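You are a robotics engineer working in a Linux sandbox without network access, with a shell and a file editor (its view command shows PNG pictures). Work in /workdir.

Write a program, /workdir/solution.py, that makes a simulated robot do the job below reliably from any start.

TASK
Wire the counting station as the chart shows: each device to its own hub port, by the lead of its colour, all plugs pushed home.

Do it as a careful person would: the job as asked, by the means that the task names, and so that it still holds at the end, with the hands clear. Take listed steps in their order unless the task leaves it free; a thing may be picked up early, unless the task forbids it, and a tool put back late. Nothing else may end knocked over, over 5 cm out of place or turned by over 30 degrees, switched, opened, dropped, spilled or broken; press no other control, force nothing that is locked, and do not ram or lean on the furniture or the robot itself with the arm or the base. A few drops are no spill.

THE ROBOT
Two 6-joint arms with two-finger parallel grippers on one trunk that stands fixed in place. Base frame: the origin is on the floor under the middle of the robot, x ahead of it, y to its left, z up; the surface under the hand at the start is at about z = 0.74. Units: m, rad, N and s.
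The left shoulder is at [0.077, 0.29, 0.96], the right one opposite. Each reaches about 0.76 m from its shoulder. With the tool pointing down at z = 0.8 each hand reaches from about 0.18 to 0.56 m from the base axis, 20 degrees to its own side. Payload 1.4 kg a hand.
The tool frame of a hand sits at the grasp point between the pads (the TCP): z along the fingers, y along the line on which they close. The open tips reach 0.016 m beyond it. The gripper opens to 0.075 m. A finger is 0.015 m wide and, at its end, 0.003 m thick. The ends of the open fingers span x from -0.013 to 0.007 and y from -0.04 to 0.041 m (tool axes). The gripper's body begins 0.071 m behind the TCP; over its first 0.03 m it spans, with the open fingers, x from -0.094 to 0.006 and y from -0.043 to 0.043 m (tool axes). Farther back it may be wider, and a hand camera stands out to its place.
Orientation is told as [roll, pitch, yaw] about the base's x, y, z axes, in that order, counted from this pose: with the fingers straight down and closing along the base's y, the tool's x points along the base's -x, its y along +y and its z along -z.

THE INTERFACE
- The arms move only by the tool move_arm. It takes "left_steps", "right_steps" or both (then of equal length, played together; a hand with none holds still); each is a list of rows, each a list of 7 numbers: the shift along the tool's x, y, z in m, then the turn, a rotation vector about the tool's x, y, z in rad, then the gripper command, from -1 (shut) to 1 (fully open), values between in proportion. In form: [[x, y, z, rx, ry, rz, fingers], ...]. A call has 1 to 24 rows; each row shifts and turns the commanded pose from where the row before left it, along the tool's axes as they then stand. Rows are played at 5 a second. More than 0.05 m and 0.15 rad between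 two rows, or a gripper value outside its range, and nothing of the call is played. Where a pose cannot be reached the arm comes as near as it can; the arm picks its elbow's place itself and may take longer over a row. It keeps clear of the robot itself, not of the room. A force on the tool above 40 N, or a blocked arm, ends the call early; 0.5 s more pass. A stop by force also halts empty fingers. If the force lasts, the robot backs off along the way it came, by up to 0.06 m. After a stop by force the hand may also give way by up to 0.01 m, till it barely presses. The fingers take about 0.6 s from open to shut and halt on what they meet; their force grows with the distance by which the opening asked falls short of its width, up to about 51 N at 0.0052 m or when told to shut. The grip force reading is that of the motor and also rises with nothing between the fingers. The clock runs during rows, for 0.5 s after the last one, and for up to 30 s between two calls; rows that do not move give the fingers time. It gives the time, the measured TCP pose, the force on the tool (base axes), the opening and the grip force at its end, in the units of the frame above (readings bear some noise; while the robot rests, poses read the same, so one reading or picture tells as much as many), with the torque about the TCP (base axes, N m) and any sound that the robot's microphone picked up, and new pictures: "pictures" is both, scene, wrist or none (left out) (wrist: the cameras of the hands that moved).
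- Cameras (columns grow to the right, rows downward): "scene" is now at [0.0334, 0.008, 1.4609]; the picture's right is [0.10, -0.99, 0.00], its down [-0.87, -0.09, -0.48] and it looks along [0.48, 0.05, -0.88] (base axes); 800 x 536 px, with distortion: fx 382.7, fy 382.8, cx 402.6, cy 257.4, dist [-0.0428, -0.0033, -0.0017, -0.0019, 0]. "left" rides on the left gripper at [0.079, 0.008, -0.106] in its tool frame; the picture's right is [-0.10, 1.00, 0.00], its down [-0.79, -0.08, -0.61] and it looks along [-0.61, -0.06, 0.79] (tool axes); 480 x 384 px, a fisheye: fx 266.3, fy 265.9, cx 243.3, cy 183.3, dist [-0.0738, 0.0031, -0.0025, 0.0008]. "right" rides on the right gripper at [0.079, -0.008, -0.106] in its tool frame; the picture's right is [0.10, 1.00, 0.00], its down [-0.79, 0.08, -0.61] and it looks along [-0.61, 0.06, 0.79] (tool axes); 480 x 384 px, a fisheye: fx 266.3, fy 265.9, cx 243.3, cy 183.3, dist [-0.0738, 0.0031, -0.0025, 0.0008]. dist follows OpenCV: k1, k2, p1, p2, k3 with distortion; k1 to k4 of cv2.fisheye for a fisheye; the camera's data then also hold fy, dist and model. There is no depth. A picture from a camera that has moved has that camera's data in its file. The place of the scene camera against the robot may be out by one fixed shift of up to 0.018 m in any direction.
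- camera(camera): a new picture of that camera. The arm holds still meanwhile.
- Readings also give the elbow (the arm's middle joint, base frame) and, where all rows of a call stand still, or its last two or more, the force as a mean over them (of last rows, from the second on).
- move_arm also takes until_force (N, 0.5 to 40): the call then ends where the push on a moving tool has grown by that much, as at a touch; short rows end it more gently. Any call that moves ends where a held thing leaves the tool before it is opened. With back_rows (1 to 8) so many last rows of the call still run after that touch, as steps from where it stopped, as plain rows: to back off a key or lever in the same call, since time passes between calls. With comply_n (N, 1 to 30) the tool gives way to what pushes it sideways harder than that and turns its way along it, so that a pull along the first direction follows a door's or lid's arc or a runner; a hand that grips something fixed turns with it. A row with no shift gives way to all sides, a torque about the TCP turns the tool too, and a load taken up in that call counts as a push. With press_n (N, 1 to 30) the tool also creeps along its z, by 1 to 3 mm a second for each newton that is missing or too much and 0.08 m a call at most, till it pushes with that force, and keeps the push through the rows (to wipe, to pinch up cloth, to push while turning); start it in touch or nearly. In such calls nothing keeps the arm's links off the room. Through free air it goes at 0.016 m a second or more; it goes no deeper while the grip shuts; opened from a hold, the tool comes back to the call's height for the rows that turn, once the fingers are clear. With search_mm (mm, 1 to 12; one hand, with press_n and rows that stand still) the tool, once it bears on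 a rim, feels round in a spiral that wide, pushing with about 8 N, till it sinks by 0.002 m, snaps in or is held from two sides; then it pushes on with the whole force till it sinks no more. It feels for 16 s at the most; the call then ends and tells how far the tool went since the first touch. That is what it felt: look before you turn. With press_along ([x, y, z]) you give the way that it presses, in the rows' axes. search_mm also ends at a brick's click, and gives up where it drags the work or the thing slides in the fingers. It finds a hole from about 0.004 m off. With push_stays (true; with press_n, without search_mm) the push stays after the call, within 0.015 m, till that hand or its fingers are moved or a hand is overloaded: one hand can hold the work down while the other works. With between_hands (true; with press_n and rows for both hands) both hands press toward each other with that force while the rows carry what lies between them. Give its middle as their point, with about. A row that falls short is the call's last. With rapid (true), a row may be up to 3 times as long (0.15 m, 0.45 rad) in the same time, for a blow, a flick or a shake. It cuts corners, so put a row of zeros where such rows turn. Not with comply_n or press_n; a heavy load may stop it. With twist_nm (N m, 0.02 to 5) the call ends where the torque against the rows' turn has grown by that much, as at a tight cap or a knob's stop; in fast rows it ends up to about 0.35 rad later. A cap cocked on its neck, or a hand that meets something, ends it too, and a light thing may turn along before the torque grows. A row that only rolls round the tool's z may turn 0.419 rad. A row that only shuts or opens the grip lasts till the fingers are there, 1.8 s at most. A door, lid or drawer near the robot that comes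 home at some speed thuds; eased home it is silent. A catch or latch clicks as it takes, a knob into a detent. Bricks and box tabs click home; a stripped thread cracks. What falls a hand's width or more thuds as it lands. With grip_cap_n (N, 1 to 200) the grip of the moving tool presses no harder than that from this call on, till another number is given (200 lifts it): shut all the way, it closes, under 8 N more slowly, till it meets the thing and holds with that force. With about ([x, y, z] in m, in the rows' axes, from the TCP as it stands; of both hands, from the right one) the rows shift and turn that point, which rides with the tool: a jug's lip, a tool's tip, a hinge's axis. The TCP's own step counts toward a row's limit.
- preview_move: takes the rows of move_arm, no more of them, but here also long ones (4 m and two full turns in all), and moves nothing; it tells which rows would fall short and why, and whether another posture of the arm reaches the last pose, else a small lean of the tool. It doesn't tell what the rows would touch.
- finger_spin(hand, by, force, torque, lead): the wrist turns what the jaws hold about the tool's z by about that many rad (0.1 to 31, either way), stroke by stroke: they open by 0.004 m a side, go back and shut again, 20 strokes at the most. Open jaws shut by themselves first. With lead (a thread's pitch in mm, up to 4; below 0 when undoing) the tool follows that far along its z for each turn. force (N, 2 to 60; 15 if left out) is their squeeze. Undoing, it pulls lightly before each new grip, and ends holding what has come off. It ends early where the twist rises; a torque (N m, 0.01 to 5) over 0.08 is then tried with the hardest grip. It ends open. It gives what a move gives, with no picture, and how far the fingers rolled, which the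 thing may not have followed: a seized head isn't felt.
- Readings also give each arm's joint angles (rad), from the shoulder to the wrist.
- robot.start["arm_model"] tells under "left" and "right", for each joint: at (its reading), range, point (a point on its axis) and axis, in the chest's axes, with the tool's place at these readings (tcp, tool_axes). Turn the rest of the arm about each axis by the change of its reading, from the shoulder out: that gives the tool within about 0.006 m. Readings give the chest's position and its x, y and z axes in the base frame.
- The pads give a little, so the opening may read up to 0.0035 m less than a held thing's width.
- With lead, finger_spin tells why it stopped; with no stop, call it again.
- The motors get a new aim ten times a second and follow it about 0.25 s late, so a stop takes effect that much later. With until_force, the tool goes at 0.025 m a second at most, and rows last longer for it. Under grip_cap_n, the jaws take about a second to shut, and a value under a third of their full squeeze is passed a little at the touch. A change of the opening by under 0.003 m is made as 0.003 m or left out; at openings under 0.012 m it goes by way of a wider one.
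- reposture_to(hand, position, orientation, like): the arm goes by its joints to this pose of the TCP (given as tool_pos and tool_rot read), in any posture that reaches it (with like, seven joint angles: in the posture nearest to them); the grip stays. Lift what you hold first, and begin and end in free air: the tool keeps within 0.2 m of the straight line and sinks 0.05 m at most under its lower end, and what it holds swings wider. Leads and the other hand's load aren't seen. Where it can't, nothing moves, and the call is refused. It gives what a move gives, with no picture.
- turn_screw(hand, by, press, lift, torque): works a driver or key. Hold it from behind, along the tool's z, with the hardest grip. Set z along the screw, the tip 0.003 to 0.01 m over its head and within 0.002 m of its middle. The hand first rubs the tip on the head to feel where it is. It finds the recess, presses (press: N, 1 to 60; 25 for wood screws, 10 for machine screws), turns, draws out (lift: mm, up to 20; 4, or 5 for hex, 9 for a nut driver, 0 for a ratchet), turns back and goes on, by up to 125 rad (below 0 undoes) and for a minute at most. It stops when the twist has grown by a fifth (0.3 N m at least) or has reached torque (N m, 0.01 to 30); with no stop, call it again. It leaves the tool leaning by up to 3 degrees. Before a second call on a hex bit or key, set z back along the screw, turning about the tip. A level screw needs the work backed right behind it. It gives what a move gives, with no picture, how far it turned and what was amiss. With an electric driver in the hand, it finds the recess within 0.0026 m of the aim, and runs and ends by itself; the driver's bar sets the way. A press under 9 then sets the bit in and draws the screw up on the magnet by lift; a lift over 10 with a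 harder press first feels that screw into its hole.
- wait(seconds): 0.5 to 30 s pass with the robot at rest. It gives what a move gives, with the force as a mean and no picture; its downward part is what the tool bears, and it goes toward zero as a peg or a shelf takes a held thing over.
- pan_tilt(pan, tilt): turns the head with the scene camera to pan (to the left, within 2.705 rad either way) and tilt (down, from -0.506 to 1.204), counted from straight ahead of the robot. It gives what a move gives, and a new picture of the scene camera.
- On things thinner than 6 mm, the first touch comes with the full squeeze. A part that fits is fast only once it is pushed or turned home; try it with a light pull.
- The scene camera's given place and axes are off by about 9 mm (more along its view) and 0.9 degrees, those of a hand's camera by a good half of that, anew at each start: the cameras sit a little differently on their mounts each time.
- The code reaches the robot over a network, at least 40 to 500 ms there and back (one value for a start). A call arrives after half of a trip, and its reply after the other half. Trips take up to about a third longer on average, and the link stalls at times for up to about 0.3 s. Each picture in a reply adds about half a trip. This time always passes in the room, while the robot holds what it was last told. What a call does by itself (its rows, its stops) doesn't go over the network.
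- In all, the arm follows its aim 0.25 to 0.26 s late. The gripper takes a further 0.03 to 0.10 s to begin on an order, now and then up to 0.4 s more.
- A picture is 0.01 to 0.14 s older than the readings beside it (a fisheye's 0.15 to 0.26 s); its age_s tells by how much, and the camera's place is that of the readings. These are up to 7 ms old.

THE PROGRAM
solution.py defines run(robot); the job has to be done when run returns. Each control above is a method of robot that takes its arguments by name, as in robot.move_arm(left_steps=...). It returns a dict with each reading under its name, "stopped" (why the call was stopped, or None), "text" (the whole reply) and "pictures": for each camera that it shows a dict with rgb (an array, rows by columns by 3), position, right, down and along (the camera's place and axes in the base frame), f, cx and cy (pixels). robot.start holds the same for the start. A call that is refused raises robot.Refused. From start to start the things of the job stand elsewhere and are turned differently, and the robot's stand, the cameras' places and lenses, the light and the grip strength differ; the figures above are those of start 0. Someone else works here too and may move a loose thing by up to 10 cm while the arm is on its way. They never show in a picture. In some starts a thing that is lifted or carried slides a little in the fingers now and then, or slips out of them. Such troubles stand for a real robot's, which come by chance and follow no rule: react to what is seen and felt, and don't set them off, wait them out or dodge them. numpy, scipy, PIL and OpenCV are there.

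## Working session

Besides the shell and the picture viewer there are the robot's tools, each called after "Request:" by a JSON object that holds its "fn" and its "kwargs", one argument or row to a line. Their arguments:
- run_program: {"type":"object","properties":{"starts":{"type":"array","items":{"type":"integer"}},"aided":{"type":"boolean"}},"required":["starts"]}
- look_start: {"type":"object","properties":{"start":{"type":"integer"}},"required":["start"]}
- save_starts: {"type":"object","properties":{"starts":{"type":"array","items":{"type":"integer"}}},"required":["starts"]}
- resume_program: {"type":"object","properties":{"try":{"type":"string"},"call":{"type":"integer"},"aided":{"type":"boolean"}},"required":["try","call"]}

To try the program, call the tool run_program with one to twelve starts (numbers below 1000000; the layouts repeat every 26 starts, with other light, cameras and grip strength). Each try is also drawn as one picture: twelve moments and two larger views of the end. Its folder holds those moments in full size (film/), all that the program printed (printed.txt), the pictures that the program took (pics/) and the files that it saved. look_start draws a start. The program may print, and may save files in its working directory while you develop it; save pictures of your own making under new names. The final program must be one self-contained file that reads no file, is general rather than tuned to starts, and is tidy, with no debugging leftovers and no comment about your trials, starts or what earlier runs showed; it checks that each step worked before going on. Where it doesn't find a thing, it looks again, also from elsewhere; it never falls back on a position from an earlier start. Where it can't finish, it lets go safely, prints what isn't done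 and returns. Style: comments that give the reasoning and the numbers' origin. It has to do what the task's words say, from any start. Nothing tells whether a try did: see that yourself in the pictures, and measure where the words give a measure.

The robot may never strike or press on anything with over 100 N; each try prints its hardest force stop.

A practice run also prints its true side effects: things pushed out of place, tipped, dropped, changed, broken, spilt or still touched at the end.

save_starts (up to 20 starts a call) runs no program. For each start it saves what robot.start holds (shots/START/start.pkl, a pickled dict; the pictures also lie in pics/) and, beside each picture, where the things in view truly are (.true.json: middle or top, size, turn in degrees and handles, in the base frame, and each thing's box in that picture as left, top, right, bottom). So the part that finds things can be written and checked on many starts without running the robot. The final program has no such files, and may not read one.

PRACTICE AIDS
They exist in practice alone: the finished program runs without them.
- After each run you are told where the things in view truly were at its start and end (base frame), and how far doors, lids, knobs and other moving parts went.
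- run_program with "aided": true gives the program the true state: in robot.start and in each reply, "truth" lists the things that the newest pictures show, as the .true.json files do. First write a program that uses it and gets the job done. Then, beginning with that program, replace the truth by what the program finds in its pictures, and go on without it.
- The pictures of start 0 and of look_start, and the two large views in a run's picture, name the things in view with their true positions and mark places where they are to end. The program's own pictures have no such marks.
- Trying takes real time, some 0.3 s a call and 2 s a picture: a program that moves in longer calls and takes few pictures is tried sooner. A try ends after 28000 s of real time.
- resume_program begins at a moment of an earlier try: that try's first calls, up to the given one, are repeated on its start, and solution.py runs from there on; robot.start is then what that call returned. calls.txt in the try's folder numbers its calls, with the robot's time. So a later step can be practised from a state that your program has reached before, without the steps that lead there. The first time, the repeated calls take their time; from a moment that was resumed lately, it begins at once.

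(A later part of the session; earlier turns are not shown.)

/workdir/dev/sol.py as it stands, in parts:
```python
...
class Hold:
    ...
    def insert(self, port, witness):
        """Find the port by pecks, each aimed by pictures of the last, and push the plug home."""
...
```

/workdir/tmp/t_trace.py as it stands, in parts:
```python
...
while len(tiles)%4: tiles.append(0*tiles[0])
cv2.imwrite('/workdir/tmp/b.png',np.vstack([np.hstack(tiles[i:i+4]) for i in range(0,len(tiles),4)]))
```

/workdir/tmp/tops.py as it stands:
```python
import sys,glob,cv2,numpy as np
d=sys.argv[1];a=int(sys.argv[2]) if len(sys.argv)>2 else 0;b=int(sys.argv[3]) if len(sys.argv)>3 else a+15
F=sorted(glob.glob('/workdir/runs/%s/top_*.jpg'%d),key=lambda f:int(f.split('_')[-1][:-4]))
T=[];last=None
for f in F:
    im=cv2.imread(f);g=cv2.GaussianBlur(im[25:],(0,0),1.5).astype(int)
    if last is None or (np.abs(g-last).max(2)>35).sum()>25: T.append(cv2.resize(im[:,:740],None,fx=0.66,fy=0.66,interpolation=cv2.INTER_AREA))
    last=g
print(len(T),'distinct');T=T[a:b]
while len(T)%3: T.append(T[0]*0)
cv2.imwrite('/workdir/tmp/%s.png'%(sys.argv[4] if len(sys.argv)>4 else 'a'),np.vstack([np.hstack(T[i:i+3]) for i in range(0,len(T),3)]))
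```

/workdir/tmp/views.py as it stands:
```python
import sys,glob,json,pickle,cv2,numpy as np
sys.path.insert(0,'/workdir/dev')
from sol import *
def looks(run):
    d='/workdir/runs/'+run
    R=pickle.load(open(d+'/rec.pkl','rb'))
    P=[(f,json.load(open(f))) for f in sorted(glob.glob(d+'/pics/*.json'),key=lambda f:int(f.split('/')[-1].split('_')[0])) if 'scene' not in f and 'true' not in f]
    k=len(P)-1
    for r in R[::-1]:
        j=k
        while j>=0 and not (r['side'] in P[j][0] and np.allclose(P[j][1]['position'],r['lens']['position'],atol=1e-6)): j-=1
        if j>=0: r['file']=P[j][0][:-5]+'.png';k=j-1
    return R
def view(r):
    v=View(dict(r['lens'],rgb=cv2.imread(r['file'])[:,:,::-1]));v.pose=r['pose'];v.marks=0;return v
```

Request:
{"fn": "run_program", "kwargs": {
  "starts": [135,136,137,138,139,140,141,142,143,144,153,160]
}}

```text
start 135: the program ran to its end; ended at 880 s after 398 calls; force stops 1, the hardest at 41 N; side effects: none; picture: runs/055_start135/film.png
truly, at the start (base frame, m): green lead middle [0.59, 0.441, 0.742]; green flat plug middle [0.457, 0.399, 0.745], turned 98.0 degrees; green barrel plug middle [0.45, 0.447, 0.745], turned 98.0 degrees; blue lead middle [0.348, -0.149, 0.742]; blue flat plug middle [0.296, -0.069, 0.745], turned 19.0 degrees; blue jack plug middle [0.341, -0.051, 0.745], turned 19.0 degrees; red lead middle [0.395, 0.203, 0.742]; red flat plug middle [0.374, 0.114, 0.745], turned 151.0 degrees; red square plug middle [0.331, 0.135, 0.746], turned 151.0 degrees; yellow lead middle [0.43, -0.342, 0.742]; yellow flat plug middle [0.309, -0.336, 0.745], turned 97.0 degrees; yellow slim plug middle [0.305, -0.288, 0.744], turned 97.0 degrees; wiring chart middle [0.723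, 0.114, 0.873], turned -98.0 degrees
truly, at the end (base frame, m): green lead middle [0.353, 0.179, 0.757]; green flat plug middle [0.446, 0.032, 0.776], turned -90.0 degrees; green barrel plug middle [0.446, 0.325, 0.775], turned -90.0 degrees; blue lead middle [0.37, 0.134, 0.76]; blue flat plug middle [0.446, 0.076, 0.776], turned -90.0 degrees; blue jack plug middle [0.448, 0.19, 0.776], turned -90.0 degrees; red lead middle [0.361, -0.106, 0.759]; red flat plug middle [0.446, -0.056, 0.775], turned -90.0 degrees; red square plug middle [0.448, -0.155, 0.776], turned -89.0 degrees; yellow lead middle [0.337, -0.137, 0.756]; yellow flat plug middle [0.446, -0.012, 0.775], turned -90.0 degrees; yellow slim plug middle [0.445, -0.28, 0.776], turned -90.0 degrees; blank block middle [0.378, -0.591, 0.75], turned -13.0 degrees; letter f block middle [0.376, -0.649, 0.752], turned -78.0 degrees; figure five block middle [0.436, -0.591, 0.752], turned -84.0 degrees; letter r block middle [0.439, -0.644, 0.752], turned -76.0 degrees

start 136: the program ran to its end; ended at 799 s after 393 calls; force stops 0; side effects: none; picture: runs/055_start136/film.png
truly, at the start (base frame, m): green lead middle [0.46, 0.335, 0.742]; green flat plug middle [0.329, 0.284, 0.745], turned 68.0 degrees; green barrel plug middle [0.347, 0.329, 0.745], turned 68.0 degrees; blue lead middle [0.374, -0.195, 0.742]; blue flat plug middle [0.379, -0.1, 0.745], turned -18.0 degrees; blue jack plug middle [0.426, -0.112, 0.745], turned -18.0 degrees; red lead middle [0.385, 0.132, 0.742]; red flat plug middle [0.388, 0.04, 0.745], turned 167.0 degrees; red square plug middle [0.341, 0.049, 0.746], turned 167.0 degrees; yellow lead middle [0.516, -0.432, 0.742]; yellow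 flat plug middle [0.409, -0.393, 0.745], turned 82.0 degrees; yellow slim plug middle [0.417, -0.346, 0.744], turned 82.0 degrees
truly, at the end (base frame, m): green lead middle [0.358, 0.131, 0.759]; green flat plug middle [0.446, -0.018, 0.776], turned -90.0 degrees; green barrel plug middle [0.446, 0.275, 0.776], turned -90.0 degrees; blue lead middle [0.37, 0.084, 0.76]; blue flat plug middle [0.446, 0.026, 0.776], turned -90.0 degrees; blue jack plug middle [0.448, 0.14, 0.776], turned -90.0 degrees; red lead middle [0.361, -0.156, 0.761]; red flat plug middle [0.446, -0.106, 0.776], turned -90.0 degrees; red square plug middle [0.448, -0.205, 0.776], turned -89.0 degrees; yellow lead middle [0.345, -0.18, 0.756]; yellow flat plug middle [0.446, -0.062, 0.775], turned -90.0 degrees; yellow slim plug middle [0.445, -0.33, 0.776], turned -90.0 degrees; blank block middle [0.378, -0.641, 0.75], turned -13.0 degrees; figure five block middle [0.436, -0.641, 0.752], turned -84.0 degrees; letter f block middle [0.376, -0.699, 0.752], turned -78.0 degrees; letter r block middle [0.439, -0.694, 0.752], turned -76.0 degrees

start 137: the program ran to its end; ended at 794 s after 400 calls; force stops 0; side effects: none; picture: runs/055_start137/film.png
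truly, at the start (base frame, m): green lead middle [0.461, 0.383, 0.742]; green flat plug middle [0.338, 0.317, 0.745], turned 75.0 degrees; green barrel plug middle [0.35, 0.364, 0.745], turned 75.0 degrees; blue lead middle [0.335, -0.203, 0.742]; blue flat plug middle [0.368, -0.114, 0.745], turned -35.0 degrees; blue jack plug middle [0.409, -0.139, 0.745], turned -35.0 degrees; red lead middle [0.342, 0.073, 0.742]; red flat plug middle [0.344, -0.019, 0.745], turned 166.0 degrees; red square plug middle [0.297, -0.009, 0.746], turned 166.0 degrees; yellow lead middle [0.458, -0.356, 0.742]; yellow flat plug middle [0.334, -0.376, 0.745], turned 102.0 degrees; yellow slim plug middle [0.325, -0.329, 0.744], turned 102.0 degrees
truly, at the end (base frame, m): green lead middle [0.358, 0.181, 0.758]; green flat plug middle [0.446, 0.032, 0.776], turned -90.0 degrees; green barrel plug middle [0.446, 0.325, 0.776], turned -90.0 degrees; blue lead middle [0.37, 0.134, 0.759]; blue flat plug middle [0.446, 0.076, 0.776], turned -90.0 degrees; blue jack plug middle [0.448, 0.19, 0.776], turned -90.0 degrees; red lead middle [0.361, -0.105, 0.76]; red flat plug middle [0.446, -0.056, 0.776], turned -90.0 degrees; red square plug middle [0.448, -0.155, 0.775], turned -90.0 degrees; yellow lead middle [0.336, -0.139, 0.756]; yellow flat plug middle [0.446, -0.012, 0.775], turned -90.0 degrees; yellow slim plug middle [0.445, -0.28, 0.776], turned -90.0 degrees; blank block middle [0.378, -0.591, 0.75], turned -13.0 degrees; letter f block middle [0.376, -0.649, 0.752], turned -78.0 degrees; figure five block middle [0.436, -0.591, 0.752], turned -84.0 degrees; letter r block middle [0.439, -0.644, 0.752], turned -76.0 degrees

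start 138: the program ran to its end; ended at 904 s after 402 calls; force stops 0; side effects: none; picture: runs/055_start138/film.png
truly, at the start (base frame, m): green lead middle [0.519, 0.452, 0.742]; green flat plug middle [0.401, 0.377, 0.745], turned 113.0 degrees; green barrel plug middle [0.382, 0.421, 0.745], turned 112.0 degrees; blue lead middle [0.394, -0.171, 0.742]; blue flat plug middle [0.412, -0.078, 0.745], turned -25.0 degrees; blue jack plug middle [0.456, -0.096, 0.745], turned -25.0 degrees; red lead middle [0.436, 0.09, 0.742]; red flat plug middle [0.464, 0.003, 0.745], turned -178.0 degrees; red square plug middle [0.416, -0.001, 0.746], turned -178.0 degrees; yellow lead middle [0.661, -0.367, 0.742]; yellow flat plug middle [0.543, -0.429, 0.745], turned 107.0 degrees; yellow slim plug middle [0.53, -0.383, 0.744], turned 107.0 degrees
truly, at the end (base frame, m): green lead middle [0.402, 0.179, 0.757]; green flat plug middle [0.496, 0.032, 0.775], turned -90.0 degrees; green barrel plug middle [0.496, 0.325, 0.775], turned -90.0 degrees; blue lead middle [0.42, 0.134, 0.76]; blue flat plug middle [0.496, 0.076, 0.776], turned -90.0 degrees; blue jack plug middle [0.498, 0.19, 0.776], turned -90.0 degrees; red lead middle [0.411, -0.106, 0.759]; red flat plug middle [0.496, -0.056, 0.776], turned -90.0 degrees; red square plug middle [0.498, -0.155, 0.776], turned -90.0 degrees; yellow lead middle [0.385, -0.146, 0.756]; yellow flat plug middle [0.496, -0.012, 0.775], turned -90.0 degrees; yellow slim plug middle [0.495, -0.28, 0.776], turned -90.0 degrees; blank block middle [0.428, -0.591, 0.75], turned -13.0 degrees; letter f block middle [0.426, -0.649, 0.752], turned -78.0 degrees; figure five block middle [0.486, -0.591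, 0.752], turned -84.0 degrees; figure seven block middle [0.424, -0.707, 0.752], turned -87.0 degrees

start 139: the program ran to its end; ended at 911 s after 414 calls; force stops 0; side effects: none; picture: runs/055_start139/film.png
truly, at the start (base frame, m): green lead middle [0.548, 0.419, 0.742]; green flat plug middle [0.409, 0.407, 0.745], turned 85.0 degrees; green barrel plug middle [0.413, 0.455, 0.745], turned 85.0 degrees; blue lead middle [0.378, -0.244, 0.742]; blue flat plug middle [0.317, -0.171, 0.745], turned 26.0 degrees; blue jack plug middle [0.359, -0.148, 0.745], turned 26.0 degrees; red lead middle [0.408, 0.127, 0.742]; red flat plug middle [0.388, 0.037, 0.745], turned 152.0 degrees; red square plug middle [0.344, 0.058, 0.746], turned 152.0 degrees; yellow lead middle [0.518, -0.425, 0.742]; yellow flat plug middle [0.414, -0.412, 0.745], turned 111.0 degrees; yellow slim plug middle [0.398, -0.367, 0.744], turned 111.0 degrees
truly, at the end (base frame, m): green lead middle [0.352, 0.129, 0.757]; green flat plug middle [0.446, -0.018, 0.775], turned -90.0 degrees; green barrel plug middle [0.446, 0.275, 0.775], turned -90.0 degrees; blue lead middle [0.37, 0.084, 0.76]; blue flat plug middle [0.446, 0.026, 0.776], turned -90.0 degrees; blue jack plug middle [0.448, 0.14, 0.776], turned -90.0 degrees; red lead middle [0.361, -0.156, 0.76]; red flat plug middle [0.446, -0.106, 0.776], turned -90.0 degrees; red square plug middle [0.448, -0.205, 0.776], turned -90.0 degrees; yellow lead middle [0.344, -0.179, 0.756]; yellow flat plug middle [0.446, -0.062, 0.775], turned -90.0 degrees; yellow slim plug middle [0.445, -0.33, 0.776], turned -90.0 degrees; blank block middle [0.378, -0.641, 0.75], turned -13.0 degrees; figure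 five block middle [0.436, -0.641, 0.752], turned -84.0 degrees; letter f block middle [0.376, -0.699, 0.752], turned -78.0 degrees; letter r block middle [0.439, -0.694, 0.752], turned -76.0 degrees

start 140: the program ran to its end; ended at 847 s after 385 calls; force stops 0; side effects: none; picture: runs/055_start140/film.png
truly, at the start (base frame, m): green lead middle [0.442, 0.389, 0.742]; green flat plug middle [0.31, 0.333, 0.745], turned 87.0 degrees; green barrel plug middle [0.313, 0.381, 0.745], turned 86.0 degrees; blue lead middle [0.432, -0.169, 0.742]; blue flat plug middle [0.38, -0.097, 0.745], turned 33.0 degrees; blue jack plug middle [0.419, -0.069, 0.745], turned 33.0 degrees; red lead middle [0.418, 0.247, 0.742]; red flat plug middle [0.391, 0.159, 0.745], turned 146.0 degrees; red square plug middle [0.35, 0.184, 0.746], turned 146.0 degrees; yellow lead middle [0.527, -0.425, 0.742]; yellow flat plug middle [0.395, -0.448, 0.745], turned 89.0 degrees; yellow slim plug middle [0.397, -0.4, 0.744], turned 89.0 degrees
truly, at the end (base frame, m): green lead middle [0.352, 0.18, 0.759]; green flat plug middle [0.446, 0.032, 0.776], turned -90.0 degrees; green barrel plug middle [0.446, 0.325, 0.776], turned -90.0 degrees; blue lead middle [0.375, 0.133, 0.762]; blue flat plug middle [0.446, 0.076, 0.776], turned -90.0 degrees; blue jack plug middle [0.448, 0.19, 0.776], turned -90.0 degrees; red lead middle [0.361, -0.107, 0.76]; red flat plug middle [0.446, -0.056, 0.775], turned -90.0 degrees; red square plug middle [0.448, -0.155, 0.776], turned -90.0 degrees; yellow lead middle [0.335, -0.146, 0.756]; yellow flat plug middle [0.446, -0.012, 0.775], turned -90.0 degrees; yellow slim plug middle [0.445, -0.28, 0.776],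 turned -90.0 degrees; blank block middle [0.378, -0.591, 0.75], turned -13.0 degrees; letter f block middle [0.376, -0.649, 0.752], turned -78.0 degrees; figure five block middle [0.436, -0.591, 0.752], turned -84.0 degrees; letter r block middle [0.439, -0.644, 0.752], turned -76.0 degrees

start 141: the program ran to its end; ended at 846 s after 392 calls; force stops 0; side effects: none; picture: runs/055_start141/film.png
truly, at the start (base frame, m): green lead middle [0.447, 0.378, 0.742]; green flat plug middle [0.335, 0.29, 0.745], turned 93.0 degrees; green barrel plug middle [0.333, 0.338, 0.745], turned 93.0 degrees; blue lead middle [0.425, -0.231, 0.742]; blue flat plug middle [0.376, -0.151, 0.745], turned 20.0 degrees; blue jack plug middle [0.42, -0.133, 0.745], turned 20.0 degrees; red lead middle [0.385, 0.212, 0.742]; red flat plug middle [0.361, 0.123, 0.745], turned 150.0 degrees; red square plug middle [0.319, 0.146, 0.746], turned 150.0 degrees; yellow lead middle [0.532, -0.375, 0.742]; yellow flat plug middle [0.408, -0.41, 0.745], turned 104.0 degrees; yellow slim plug middle [0.397, -0.363, 0.744], turned 104.0 degrees
truly, at the end (base frame, m): green lead middle [0.355, 0.18, 0.757]; green flat plug middle [0.446, 0.032, 0.776], turned -90.0 degrees; green barrel plug middle [0.446, 0.325, 0.775], turned -90.0 degrees; blue lead middle [0.371, 0.133, 0.76]; blue flat plug middle [0.446, 0.076, 0.776], turned -90.0 degrees; blue jack plug middle [0.448, 0.19, 0.776], turned -90.0 degrees; red lead middle [0.361, -0.105, 0.761]; red flat plug middle [0.446, -0.056, 0.776], turned -90.0 degrees; red square plug middle [0.448, -0.155, 0.776], turned -90.0 degrees; yellow lead middle [0.335, -0.142, 0.756]; yellow flat plug middle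 [0.446, -0.012, 0.775], turned -90.0 degrees; yellow slim plug middle [0.445, -0.28, 0.776], turned -90.0 degrees; blank block middle [0.378, -0.591, 0.75], turned -13.0 degrees; letter f block middle [0.376, -0.649, 0.752], turned -78.0 degrees; figure five block middle [0.436, -0.591, 0.752], turned -84.0 degrees; letter r block middle [0.439, -0.644, 0.752], turned -76.0 degrees

start 142: the program ran to its end; ended at 793 s after 400 calls; force stops 0; side effects: none; picture: runs/055_start142/film.png
truly, at the start (base frame, m): green lead middle [0.557, 0.465, 0.742]; green flat plug middle [0.457, 0.367, 0.745], turned 125.0 degrees; green barrel plug middle [0.43, 0.407, 0.745], turned 125.0 degrees; blue lead middle [0.351, -0.299, 0.742]; blue flat plug middle [0.35, -0.204, 0.745], turned -14.0 degrees; blue jack plug middle [0.397, -0.213, 0.745], turned -14.0 degrees; red lead middle [0.407, 0.101, 0.742]; red flat plug middle [0.384, 0.012, 0.745], turned 150.0 degrees; red square plug middle [0.341, 0.034, 0.746], turned 150.0 degrees; yellow lead middle [0.446, -0.395, 0.743]; yellow flat plug middle [0.338, -0.414, 0.745], turned 123.0 degrees; yellow slim plug middle [0.313, -0.374, 0.744], turned 121.0 degrees; dispenser top middle [0.515, 0.74, 0.75], turned 0.0 degrees
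truly, at the end (base frame, m): green lead middle [0.352, 0.129, 0.757]; green flat plug middle [0.446, -0.018, 0.776], turned -90.0 degrees; green barrel plug middle [0.445, 0.275, 0.775], turned -90.0 degrees; blue lead middle [0.37, 0.084, 0.76]; blue flat plug middle [0.446, 0.026, 0.776], turned -90.0 degrees; blue jack plug middle [0.448, 0.14, 0.776], turned -90.0 degrees; red lead middle [0.361, -0.155, 0.758]; red flat plug middle [0.446, -0.106, 0.775], turned -90.0 degrees; red square plug middle [0.448, -0.205, 0.775], turned -90.0 degrees; yellow lead middle [0.34, -0.183, 0.757]; yellow flat plug middle [0.446, -0.062, 0.775], turned -90.0 degrees; yellow slim plug middle [0.445, -0.33, 0.776], turned -90.0 degrees; blank block middle [0.378, -0.641, 0.75], turned -13.0 degrees; figure five block middle [0.436, -0.641, 0.752], turned -84.0 degrees; letter f block middle [0.376, -0.699, 0.752], turned -78.0 degrees; letter r block middle [0.439, -0.694, 0.752], turned -76.0 degrees

start 143: the program ran to its end; ended at 869 s after 404 calls; force stops 0; side effects: none; picture: runs/055_start143/film.png
truly, at the start (base frame, m): green lead middle [0.511, 0.481, 0.742]; green flat plug middle [0.373, 0.457, 0.745], turned 90.0 degrees; green barrel plug middle [0.373, 0.505, 0.745], turned 90.0 degrees; blue lead middle [0.404, -0.143, 0.742]; blue flat plug middle [0.352, -0.063, 0.745], turned 19.0 degrees; blue jack plug middle [0.396, -0.045, 0.745], turned 19.0 degrees; red lead middle [0.295, 0.13, 0.742]; red flat plug middle [0.356, 0.062, 0.745], turned -154.0 degrees; red square plug middle [0.314, 0.039, 0.746], turned -154.0 degrees; yellow lead middle [0.441, -0.343, 0.742]; yellow flat plug middle [0.325, -0.311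, 0.745], turned 84.0 degrees; yellow slim plug middle [0.331, -0.263, 0.744], turned 84.0 degrees
truly, at the end (base frame, m): green lead middle [0.353, 0.179, 0.757]; green flat plug middle [0.446, 0.032, 0.776], turned -90.0 degrees; green barrel plug middle [0.446, 0.325, 0.776], turned -90.0 degrees; blue lead middle [0.37, 0.134, 0.76]; blue flat plug middle [0.446, 0.076, 0.776], turned -90.0 degrees; blue jack plug middle [0.448, 0.19, 0.776], turned -90.0 degrees; red lead middle [0.361, -0.105, 0.759]; red flat plug middle [0.446, -0.056, 0.775], turned -90.0 degrees; red square plug middle [0.448, -0.155, 0.776], turned -90.0 degrees; yellow lead middle [0.337, -0.137, 0.756]; yellow flat plug middle [0.446, -0.012, 0.775], turned -90.0 degrees; yellow slim plug middle [0.445, -0.28, 0.776], turned -90.0 degrees; blank block middle [0.378, -0.591, 0.75], turned -13.0 degrees; letter f block middle [0.376, -0.649, 0.752], turned -78.0 degrees; figure five block middle [0.436, -0.591, 0.752], turned -84.0 degrees; letter r block middle [0.439, -0.644, 0.752], turned -76.0 degrees

start 144: the program ran to its end; ended at 708 s after 368 calls; force stops 1, the hardest at 40 N; side effects: none; picture: runs/055_start144/film.png
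truly, at the start (base frame, m): green lead middle [0.545, 0.47, 0.742]; green flat plug middle [0.406, 0.454, 0.745], turned 87.0 degrees; green barrel plug middle [0.408, 0.502, 0.745], turned 87.0 degrees; blue lead middle [0.321, -0.07, 0.742]; blue flat plug middle [0.305, 0.024, 0.745], turned -5.0 degrees; blue jack plug middle [0.353, 0.023, 0.745], turned -5.0 degrees; red lead middle [0.405, 0.224, 0.742]; red flat plug middle [0.379, 0.136, 0.745], turned 148.0 degrees; red square plug middle [0.338, 0.16, 0.746], turned 148.0 degrees; yellow lead middle [0.51, -0.446, 0.742]; yellow flat plug middle [0.381, -0.479, 0.745], turned 94.0 degrees; yellow slim plug middle [0.379, -0.431, 0.744], turned 94.0 degrees; wiring chart middle [0.708, 0.066, 0.873], turned -92.0 degrees
truly, at the end (base frame, m): green lead middle [0.352, 0.179, 0.758]; green flat plug middle [0.446, 0.032, 0.776], turned -90.0 degrees; green barrel plug middle [0.446, 0.325, 0.776], turned -90.0 degrees; blue lead middle [0.37, 0.134, 0.76]; blue flat plug middle [0.446, 0.076, 0.776], turned -90.0 degrees; blue jack plug middle [0.448, 0.19, 0.776], turned -90.0 degrees; red lead middle [0.361, -0.106, 0.759]; red flat plug middle [0.446, -0.056, 0.775], turned -90.0 degrees; red square plug middle [0.448, -0.155, 0.776], turned -90.0 degrees; yellow lead middle [0.334, -0.146, 0.757]; yellow flat plug middle [0.446, -0.012, 0.775], turned -90.0 degrees; yellow slim plug middle [0.445, -0.28, 0.776], turned -91.0 degrees; blank block middle [0.378, -0.591, 0.75], turned -13.0 degrees; letter f block middle [0.376, -0.649, 0.752], turned -78.0 degrees; figure five block middle [0.436, -0.591, 0.752], turned -84.0 degrees; letter r block middle [0.439, -0.644, 0.752], turned -76.0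 degrees

start 153: the program ran to its end; ended at 752 s after 378 calls; force stops 0; side effects: none; picture: runs/055_start153/film.png
truly, at the start (base frame, m): green lead middle [0.529, 0.42, 0.742]; green flat plug middle [0.419, 0.338, 0.745], turned 85.0 degrees; green barrel plug middle [0.423, 0.386, 0.745], turned 85.0 degrees; blue lead middle [0.397, -0.09, 0.742]; blue flat plug middle [0.366, 0.0, 0.745], turned 5.0 degrees; blue jack plug middle [0.414, 0.007, 0.745], turned 5.0 degrees; red lead middle [0.391, 0.185, 0.742]; red flat plug middle [0.417, 0.097, 0.745], turned -179.0 degrees; red square plug middle [0.369, 0.094, 0.746], turned -179.0 degrees; yellow lead middle [0.601, -0.395, 0.742]; yellow flat plug middle [0.472, -0.428, 0.745], turned 94.0 degrees; yellow slim plug middle [0.47, -0.38, 0.744], turned 94.0 degrees; wiring chart middle [0.696, 0.086, 0.873], turned -101.0 degrees
truly, at the end (base frame, m): green lead middle [0.362, 0.159, 0.758]; green flat plug middle [0.446, 0.032, 0.775], turned -90.0 degrees; green barrel plug middle [0.446, 0.325, 0.775], turned -90.0 degrees; blue lead middle [0.37, 0.134, 0.76]; blue flat plug middle [0.446, 0.076, 0.776], turned -90.0 degrees; blue jack plug middle [0.448, 0.19, 0.776], turned -90.0 degrees; red lead middle [0.361, -0.105, 0.759]; red flat plug middle [0.446, -0.056, 0.776], turned -90.0 degrees; red square plug middle [0.448, -0.155, 0.775], turned -90.0 degrees; yellow lead middle [0.335, -0.146, 0.756]; yellow flat plug middle [0.446, -0.012, 0.775], turned -90.0 degrees; yellow slim plug middle [0.445, -0.28, 0.776], turned -90.0 degrees; blank block middle [0.378, -0.591, 0.75], turned -13.0 degrees; letter f block middle [0.376, -0.649, 0.752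], turned -78.0 degrees; figure five block middle [0.436, -0.591, 0.752], turned -84.0 degrees; letter r block middle [0.439, -0.644, 0.752], turned -76.0 degrees

start 160: the program ran to its end; ended at 1017 s after 435 calls; force stops 0; side effects: none; picture: runs/055_start160/film.png
truly, at the start (base frame, m): green lead middle [0.548, 0.398, 0.742]; green flat plug middle [0.405, 0.407, 0.745], turned 59.0 degrees; green barrel plug middle [0.429, 0.449, 0.745], turned 59.0 degrees; blue lead middle [0.424, -0.251, 0.742]; blue flat plug middle [0.376, -0.169, 0.745], turned 16.0 degrees; blue jack plug middle [0.421, -0.153, 0.745], turned 16.0 degrees; red lead middle [0.318, 0.162, 0.742]; red flat plug middle [0.349, 0.075, 0.745], turned -176.0 degrees; red square plug middle [0.301, 0.069, 0.746], turned -176.0 degrees; yellow lead middle [0.445, -0.327, 0.745]; yellow flat plug middle [0.374, -0.299, 0.745], turned 128.0 degrees; yellow slim plug middle [0.346, -0.261, 0.744], turned 128.0 degrees
truly, at the end (base frame, m): green lead middle [0.355, 0.18, 0.758]; green flat plug middle [0.446, 0.032, 0.776], turned -90.0 degrees; green barrel plug middle [0.446, 0.325, 0.776], turned -90.0 degrees; blue lead middle [0.371, 0.134, 0.759]; blue flat plug middle [0.446, 0.076, 0.776], turned -90.0 degrees; blue jack plug middle [0.448, 0.19, 0.776], turned -90.0 degrees; red lead middle [0.361, -0.105, 0.761]; red flat plug middle [0.446, -0.056, 0.776], turned -90.0 degrees; red square plug middle [0.448, -0.155, 0.776], turned -90.0 degrees; yellow lead middle [0.411, -0.089, 0.778]; yellow flat plug middle [0.446, -0.012, 0.776], turned -89.0 degrees; yellow slim plug middle [0.444, -0.276, 0.776], turned -103.0 degrees; blank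 block middle [0.378, -0.591, 0.75], turned -13.0 degrees; letter f block middle [0.376, -0.649, 0.752], turned -78.0 degrees; figure five block middle [0.436, -0.591, 0.752], turned -84.0 degrees; letter r block middle [0.439, -0.644, 0.752], turned -76.0 degrees
```

```bash
cd /workdir; python3 tmp/tops.py 055_start160; grep -n "Setback" runs/055_*/log.txt; grep "yellow\|SURVEY\|Setback\|carry\|part\|END\|slim" runs/055_start160/log.txt | cut -c1-170 | sed -n '/yellow/,/green/p' | head -60
```

```text
15 distinct
runs/055_start141/log.txt:113:Setback: the lead is not as it was seen
runs/055_start141/log.txt:119:Setback: the lead is not as it was seen
runs/055_start141/log.txt:125:Setback: the lead is not as it was seen
runs/055_start141/log.txt:131:Setback: the lead is not as it was seen
runs/055_start141/log.txt:137:Setback: the lead is not as it was seen
runs/055_start141/log.txt:143:Setback: the lead is not as it was seen
 207   477   sees radi yellow flat( -87,-309,-143) s467 f0.72 m0.91 yellow slim^-90(-115,-271,-142) s331 f0.75 m0.93
 208   484   hover yellow flat( -87,-310,-143) s0 f0.00 m0.97 tilt 0 off [-0.4 -0.8  0.2] marks 67
 208   484   hover yellow slim(-116,-271,-143) s0 f0.00 m0.96 tilt 0 off [-1.  -0.2 -2.6] marks 67
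 208   484   pair yellow pair(-101,-291,-143) s0 f0.00 m0.96 w 63.3 gap 33.1 True
 212   497   took right pitch (-0.3, True, 0) yellow pair(-102,-292,-143) s0 f0.00 m0.94 w 29.4 held [14.6  0.   8.1] [179.7  17.3   0. ] end in plug [-11.5   0.   -4.7]
 212   497   carry right pair [ -93.7 -252.5   29.8] [  0.  -17.2 -99.8] (0.2,)
 218   514   part yellow flat(-103,-257,  76) s0 f0.00 m0.80 yellow slim^-18( -84,-258,  94) s0 f0.00 m0.87 gap 2.9
 229   532 SURVEY home [1, 2, 5, 6]
 229   532   sees radi yellow flat(-109,-242,  84) s451 f0.70 m0.96 yellow slim( -73,-248,  96) s332 f0.67 m0.91
 230   540   hover yellow flat(-110,-244,  84) s0 f0.00 m0.96 tilt -1 off [-0.9 -1.7  0.1] marks 75
 230   540   hover yellow slim^5( -74,-249,  94) s0 f0.00 m0.94 tilt -0 off [-0.7 -1.3  0.9] marks 75
 230   540   pair yellow pair( -93,-246,  89) s0 f0.00 m0.94 w 51.3 gap 20.9 True
 234   552   took right pitch (-0.3, False, 0) yellow pair( -93,-248,  90) s0 f0.00 m0.95 w 29.2 held [-10.    0.   16.1] [180.  -17.2 180. ] end in plug [-14.4   0.   -4
 234   552   carry right pair [ -73.3 -257.3   29.8] [  0.  -17.2  28.6] (0.1,)
 239   563   part yellow flat( -77,-249,  31) s0 f0.00 m0.85 yellow slim( -70,-268,  51) s0 f0.00 m0.96 gap 4.3
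 249   578 SURVEY home [1, 2, 5, 6]
 249   578   sees radi yellow flat( -71,-229,  47) s458 f0.74 m0.89 yellow slim( -48,-269,  47) s354 f0.68 m0.94
 250   578 SURVEY home [1, 2, 5, 6]
 250   578   sees radi yellow flat( -71,-229,  47) s465 f0.74 m0.91 yellow slim( -48,-269,  47) s363 f0.70 m0.93
 251   587   hover yellow slim( -50,-271,  48) s0 f0.00 m0.93 tilt 1 off [-2.2 -2.6  1.5] marks 162
 254   592   takefit slim along 0.0003 marks 74 m 0.88 loose 0.89 moved [-0.2  0.1 -1.2] [-1.3 -1.2 -0.7] [(np.float64(0.88), 50)]
 256   597   took right pitch (-0.7, False, 0) yellow slim^4( -51,-271,  49) s0 f0.00 m0.88 w 11.7 held [-10.6   0.   23.6] [180.  -39.5 180. ] end in plug [-16.9   0.   
 256   597   carry right slim [ -48.2 -290.4   45.5] [  0.  -39.5   0. ] (0.048, False)
 261   606     tip slim [-16.6  -0.2  -1.6] rpy [0.3 2.3 0.1] m0.89 end [-19.1  -2.8] p-41.6 F [-1.  0.  0.] marks 138
 263   610     tip slim [-1.8  1.2  0.1] rpy [ 0.1 -0.1  0.3] m0.93 end [-20.3  -2.8] p-41.6 F [-0.  1. -1.] marks 126
 265   615     tip slim [ 3.2  0.2 -0.5] rpy [-0.  -0.3  0. ] m0.91 end [-20.3  -3. ] p-41.3 F [-8. -0.  2.] marks 113
 265   615     push slim 12
 267   620     tip slim [ 4.8 -0.8 -0.4] rpy [ 0.2 -0.6 -0.2] m0.91 end [-20.4  -2.7] p-41.1 F [-4.  0.  1.] marks 114
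 267   620     push slim 19
 277   643 SURVEY home [1, 2, 5, 6, 7]
 277   643   sees radi yellow flat( -70,-229,  47) s478 f0.78 m0.86
 278   648   hover yellow flat( -71,-231,  49) s0 f0.00 m0.76 tilt 1 off [-1.7 -1.5  0.7] marks 158
 286   664   took right pitch (-0.7, False, 0) yellow flat^-17( -74,-231,  53) s0 f0.00 m0.47 w 16.1 held [-9.   0.  26.8] [180.  -45.3 180. ] end in plug [-17.5   0.   -
 286   664   carry right flat [-52.4 -22.   46.4] [  0.  -45.3   0. ] (0.085, True)
 329   768 SURVEY home [1, 2, 4, 5, 6, 7]
 334   787   carry left pair [-85.7 347.9  29.8] [  0.  -17.2 122.7] (0.2,)
 340   804   part green flat( -78, 349, -58) s0 f0.00 m0.82 green barrel( -92, 345, -56) s0 f0.00 m0.88 gap 2.4
```

View /workdir/tmp/a.png

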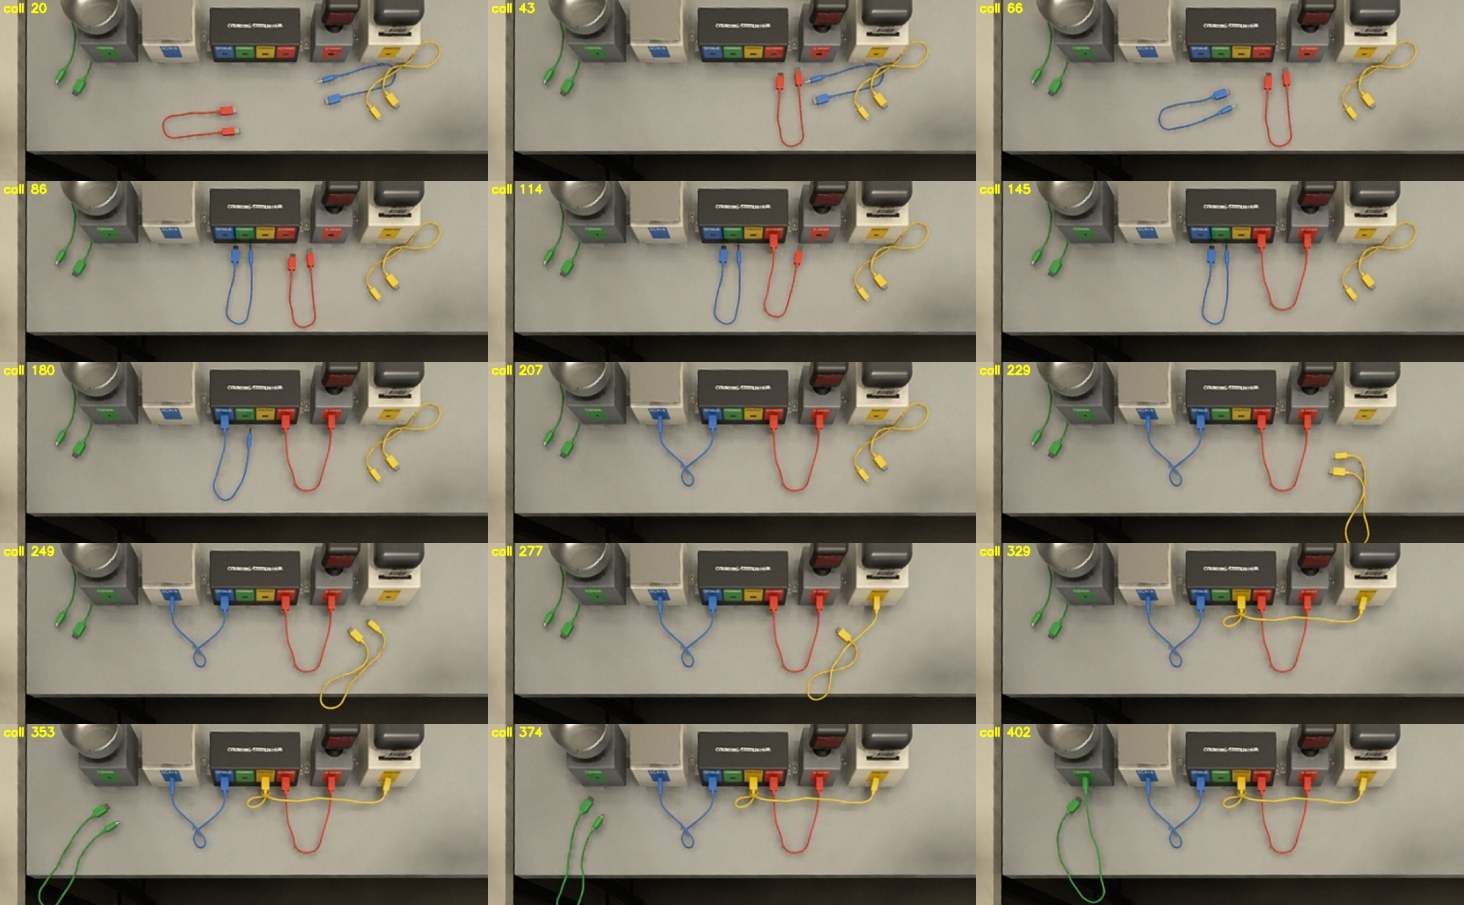

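```bash
cd /workdir; sed -n '/^ 286 /,/^ 329 /p' runs/055_start160/log.txt | cut -c1-170; cat > tmp/v1.py <<'EOF'
import sys; sys.path.insert(0,'/workdir/tmp')
from views import *
R=looks(sys.argv[1]); calls=[int(c) for c in sys.argv[2].split(',')]
ims=[]
for r in R:
    if r['call'] in calls and 'file' in r:
        im=np.ascontiguousarray(cv2.imread(r['file'])[::-1,::-1]); cv2.putText(im,'%d %s'%(r['call'],r['side']),(5,18),0,0.6,(0,255,255),2); ims.append(im)
n=int(sys.argv[3]) if len(sys.argv)>3 else 3
while len(ims)%n: ims.append(0*ims[0])
cv2.imwrite('/workdir/tmp/b.png',np.vstack([np.hstack(ims[i:i+n]) for i in range(0,len(ims),n)]))
print(sorted({r['call'] for r in R}))
EOF
python3 tmp/v1.py 055_start160 251,274,278,281,284,291,326,428,429 3
```

```text
 286   664   took right pitch (-0.7, False, 0) yellow flat^-17( -74,-231,  53) s0 f0.00 m0.47 w 16.1 held [-9.   0.  26.8] [180.  -45.3 180. ] end in plug [-17.5   0.   -
 286   664   carry right flat [-52.4 -22.   46.4] [  0.  -45.3   0. ] (0.085, True)
 291   674     tip flat [-16.2  -7.   -4.6] rpy [-1.2  4.4 -0.5] m0.66 end [-18.9  -0.7] p-49.6 F [-0. -0.  1.] marks 181
 293   678     tip flat [-5.7 -2.9 -5. ] rpy [-0.7  8.3 -0.1] m0.66 end [-20.1  -0.1] p-57.4 F [-1. -1. -0.] marks 158
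 295   683     tip flat [ 0.8  0.  -0.7] rpy [-1.3 -0.2 -0. ] m0.64 end [-20.1   0.1] p-57.0 F [-7. -1.  2.] marks 148
 295   683     push flat 12
 297   687     tip flat [ 0.4  0.2 -1. ] rpy [-1.1 -0.8 -0.2] m0.58 end [-20.1   0.1] p-56.3 F [-2.  2. -1.] marks 151
 299   692     tip flat [0.7 2.  0.7] rpy [-1.  -0.2 -0. ] m0.63 end [-20.1   0.2] p-56.0 F [-8. -1. -0.] marks 147
 301   697     tip flat [ 0.3  0.8 -0.5] rpy [-1.  -0.1 -0.1] m0.66 end [-20.2   0.1] p-55.8 F [-8. -1.  1.] marks 150
 301   697     push flat 12
 303   701     tip flat [ 0.6  0.5 -0.4] rpy [-0.8 -0.6 -0.2] m0.67 end [-20.2   0.2] p-55.3 F [-2. -0.  0.] marks 146
 303   701     push flat 19
 305   706     tip flat [ 0.6  0.5 -0.1] rpy [-0.9 -1.  -0.3] m0.64 end [-20.2   0.4] p-54.5 F [-3. -2.  1.] marks 138
 305   706     push flat 25
 307   713     tip flat [0.5 0.7 0.2] rpy [-0.7 -1.1 -0.3] m0.62 end [-20.2   0.5] p-53.8 F [-3. -0. -0.] marks 142
 307   713     push flat 30
 310   721     tip flat [1.2 0.3 1.1] rpy [-0.2 -0.4 -0.4] m0.57 end [-20.2   0.5] p-53.4 F [-2. -1. -0.] marks 148
 312   726     tip flat [ 2.8 -0.6  1.3] rpy [-0.8 -0.1 -0.4] m0.69 end [-20.3   0.8] p-53.5 F [-7. -3.  2.] marks 130
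 312   726     push flat 12
 314   730     tip flat [ 3.8 -0.7  0.6] rpy [-1.2  1.4 -0.5] m0.75 end [-20.3   0.6] p-55.0 F [-4.  0.  2.] marks 132
 314   730     push flat 19
 316   735     tip flat [ 3.4 -0.5  0.9] rpy [-1.  -0.4 -0.2] m0.60 end [-20.4   0.7] p-54.3 F [-4. -1.  1.] marks 136
 316   735     push flat 25
 317   742    ! move_arm None snap []
 323   754   inspect 4 x -8.6 m0.49 marks 318
 326   764   inspect 4 x -0.9 m0.52 marks 309
 329   768 SURVEY home [1, 2, 4, 5, 6, 7]
[6, 7, 8, 9, 10, 13, 14, 15, 16, 17, 22, 25, 31, 45, 48, 55, 67, 70, 76, 89, 91, 97, 98, 99, 100, 101, 102, 103, 104, 111, 115, 119, 125, 126, 127, 128, 129, 130, 131, 132, 133, 134, 142, 146, 149, 155, 156, 157, 158, 159, 160, 161, 162, 163, 164, 165, 166, 167, 168, 169, 170, 177, 181, 184, 190, 191, 192, 193, 194, 195, 196, 197, 204, 208, 211, 218, 230, 233, 239, 251, 254, 260, 261, 262, 263, 264, 265, 266, 267, 274, 278, 280, 284, 290, 291, 292, 293, 294, 295, 296, 297, 298, 299, 300, 301, 302, 303, 304, 305, 306, 307, 309, 310, 311, 312, 313, 314, 315, 316, 323, 326, 330, 333, 340, 354, 358, 364, 376, 379, 385, 386, 387, 388, 389, 390, 391, 392, 399, 403, 406, 412, 413, 414, 415, 416, 417, 418, 419, 426, 427, 428, 431, 432, 433]
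```

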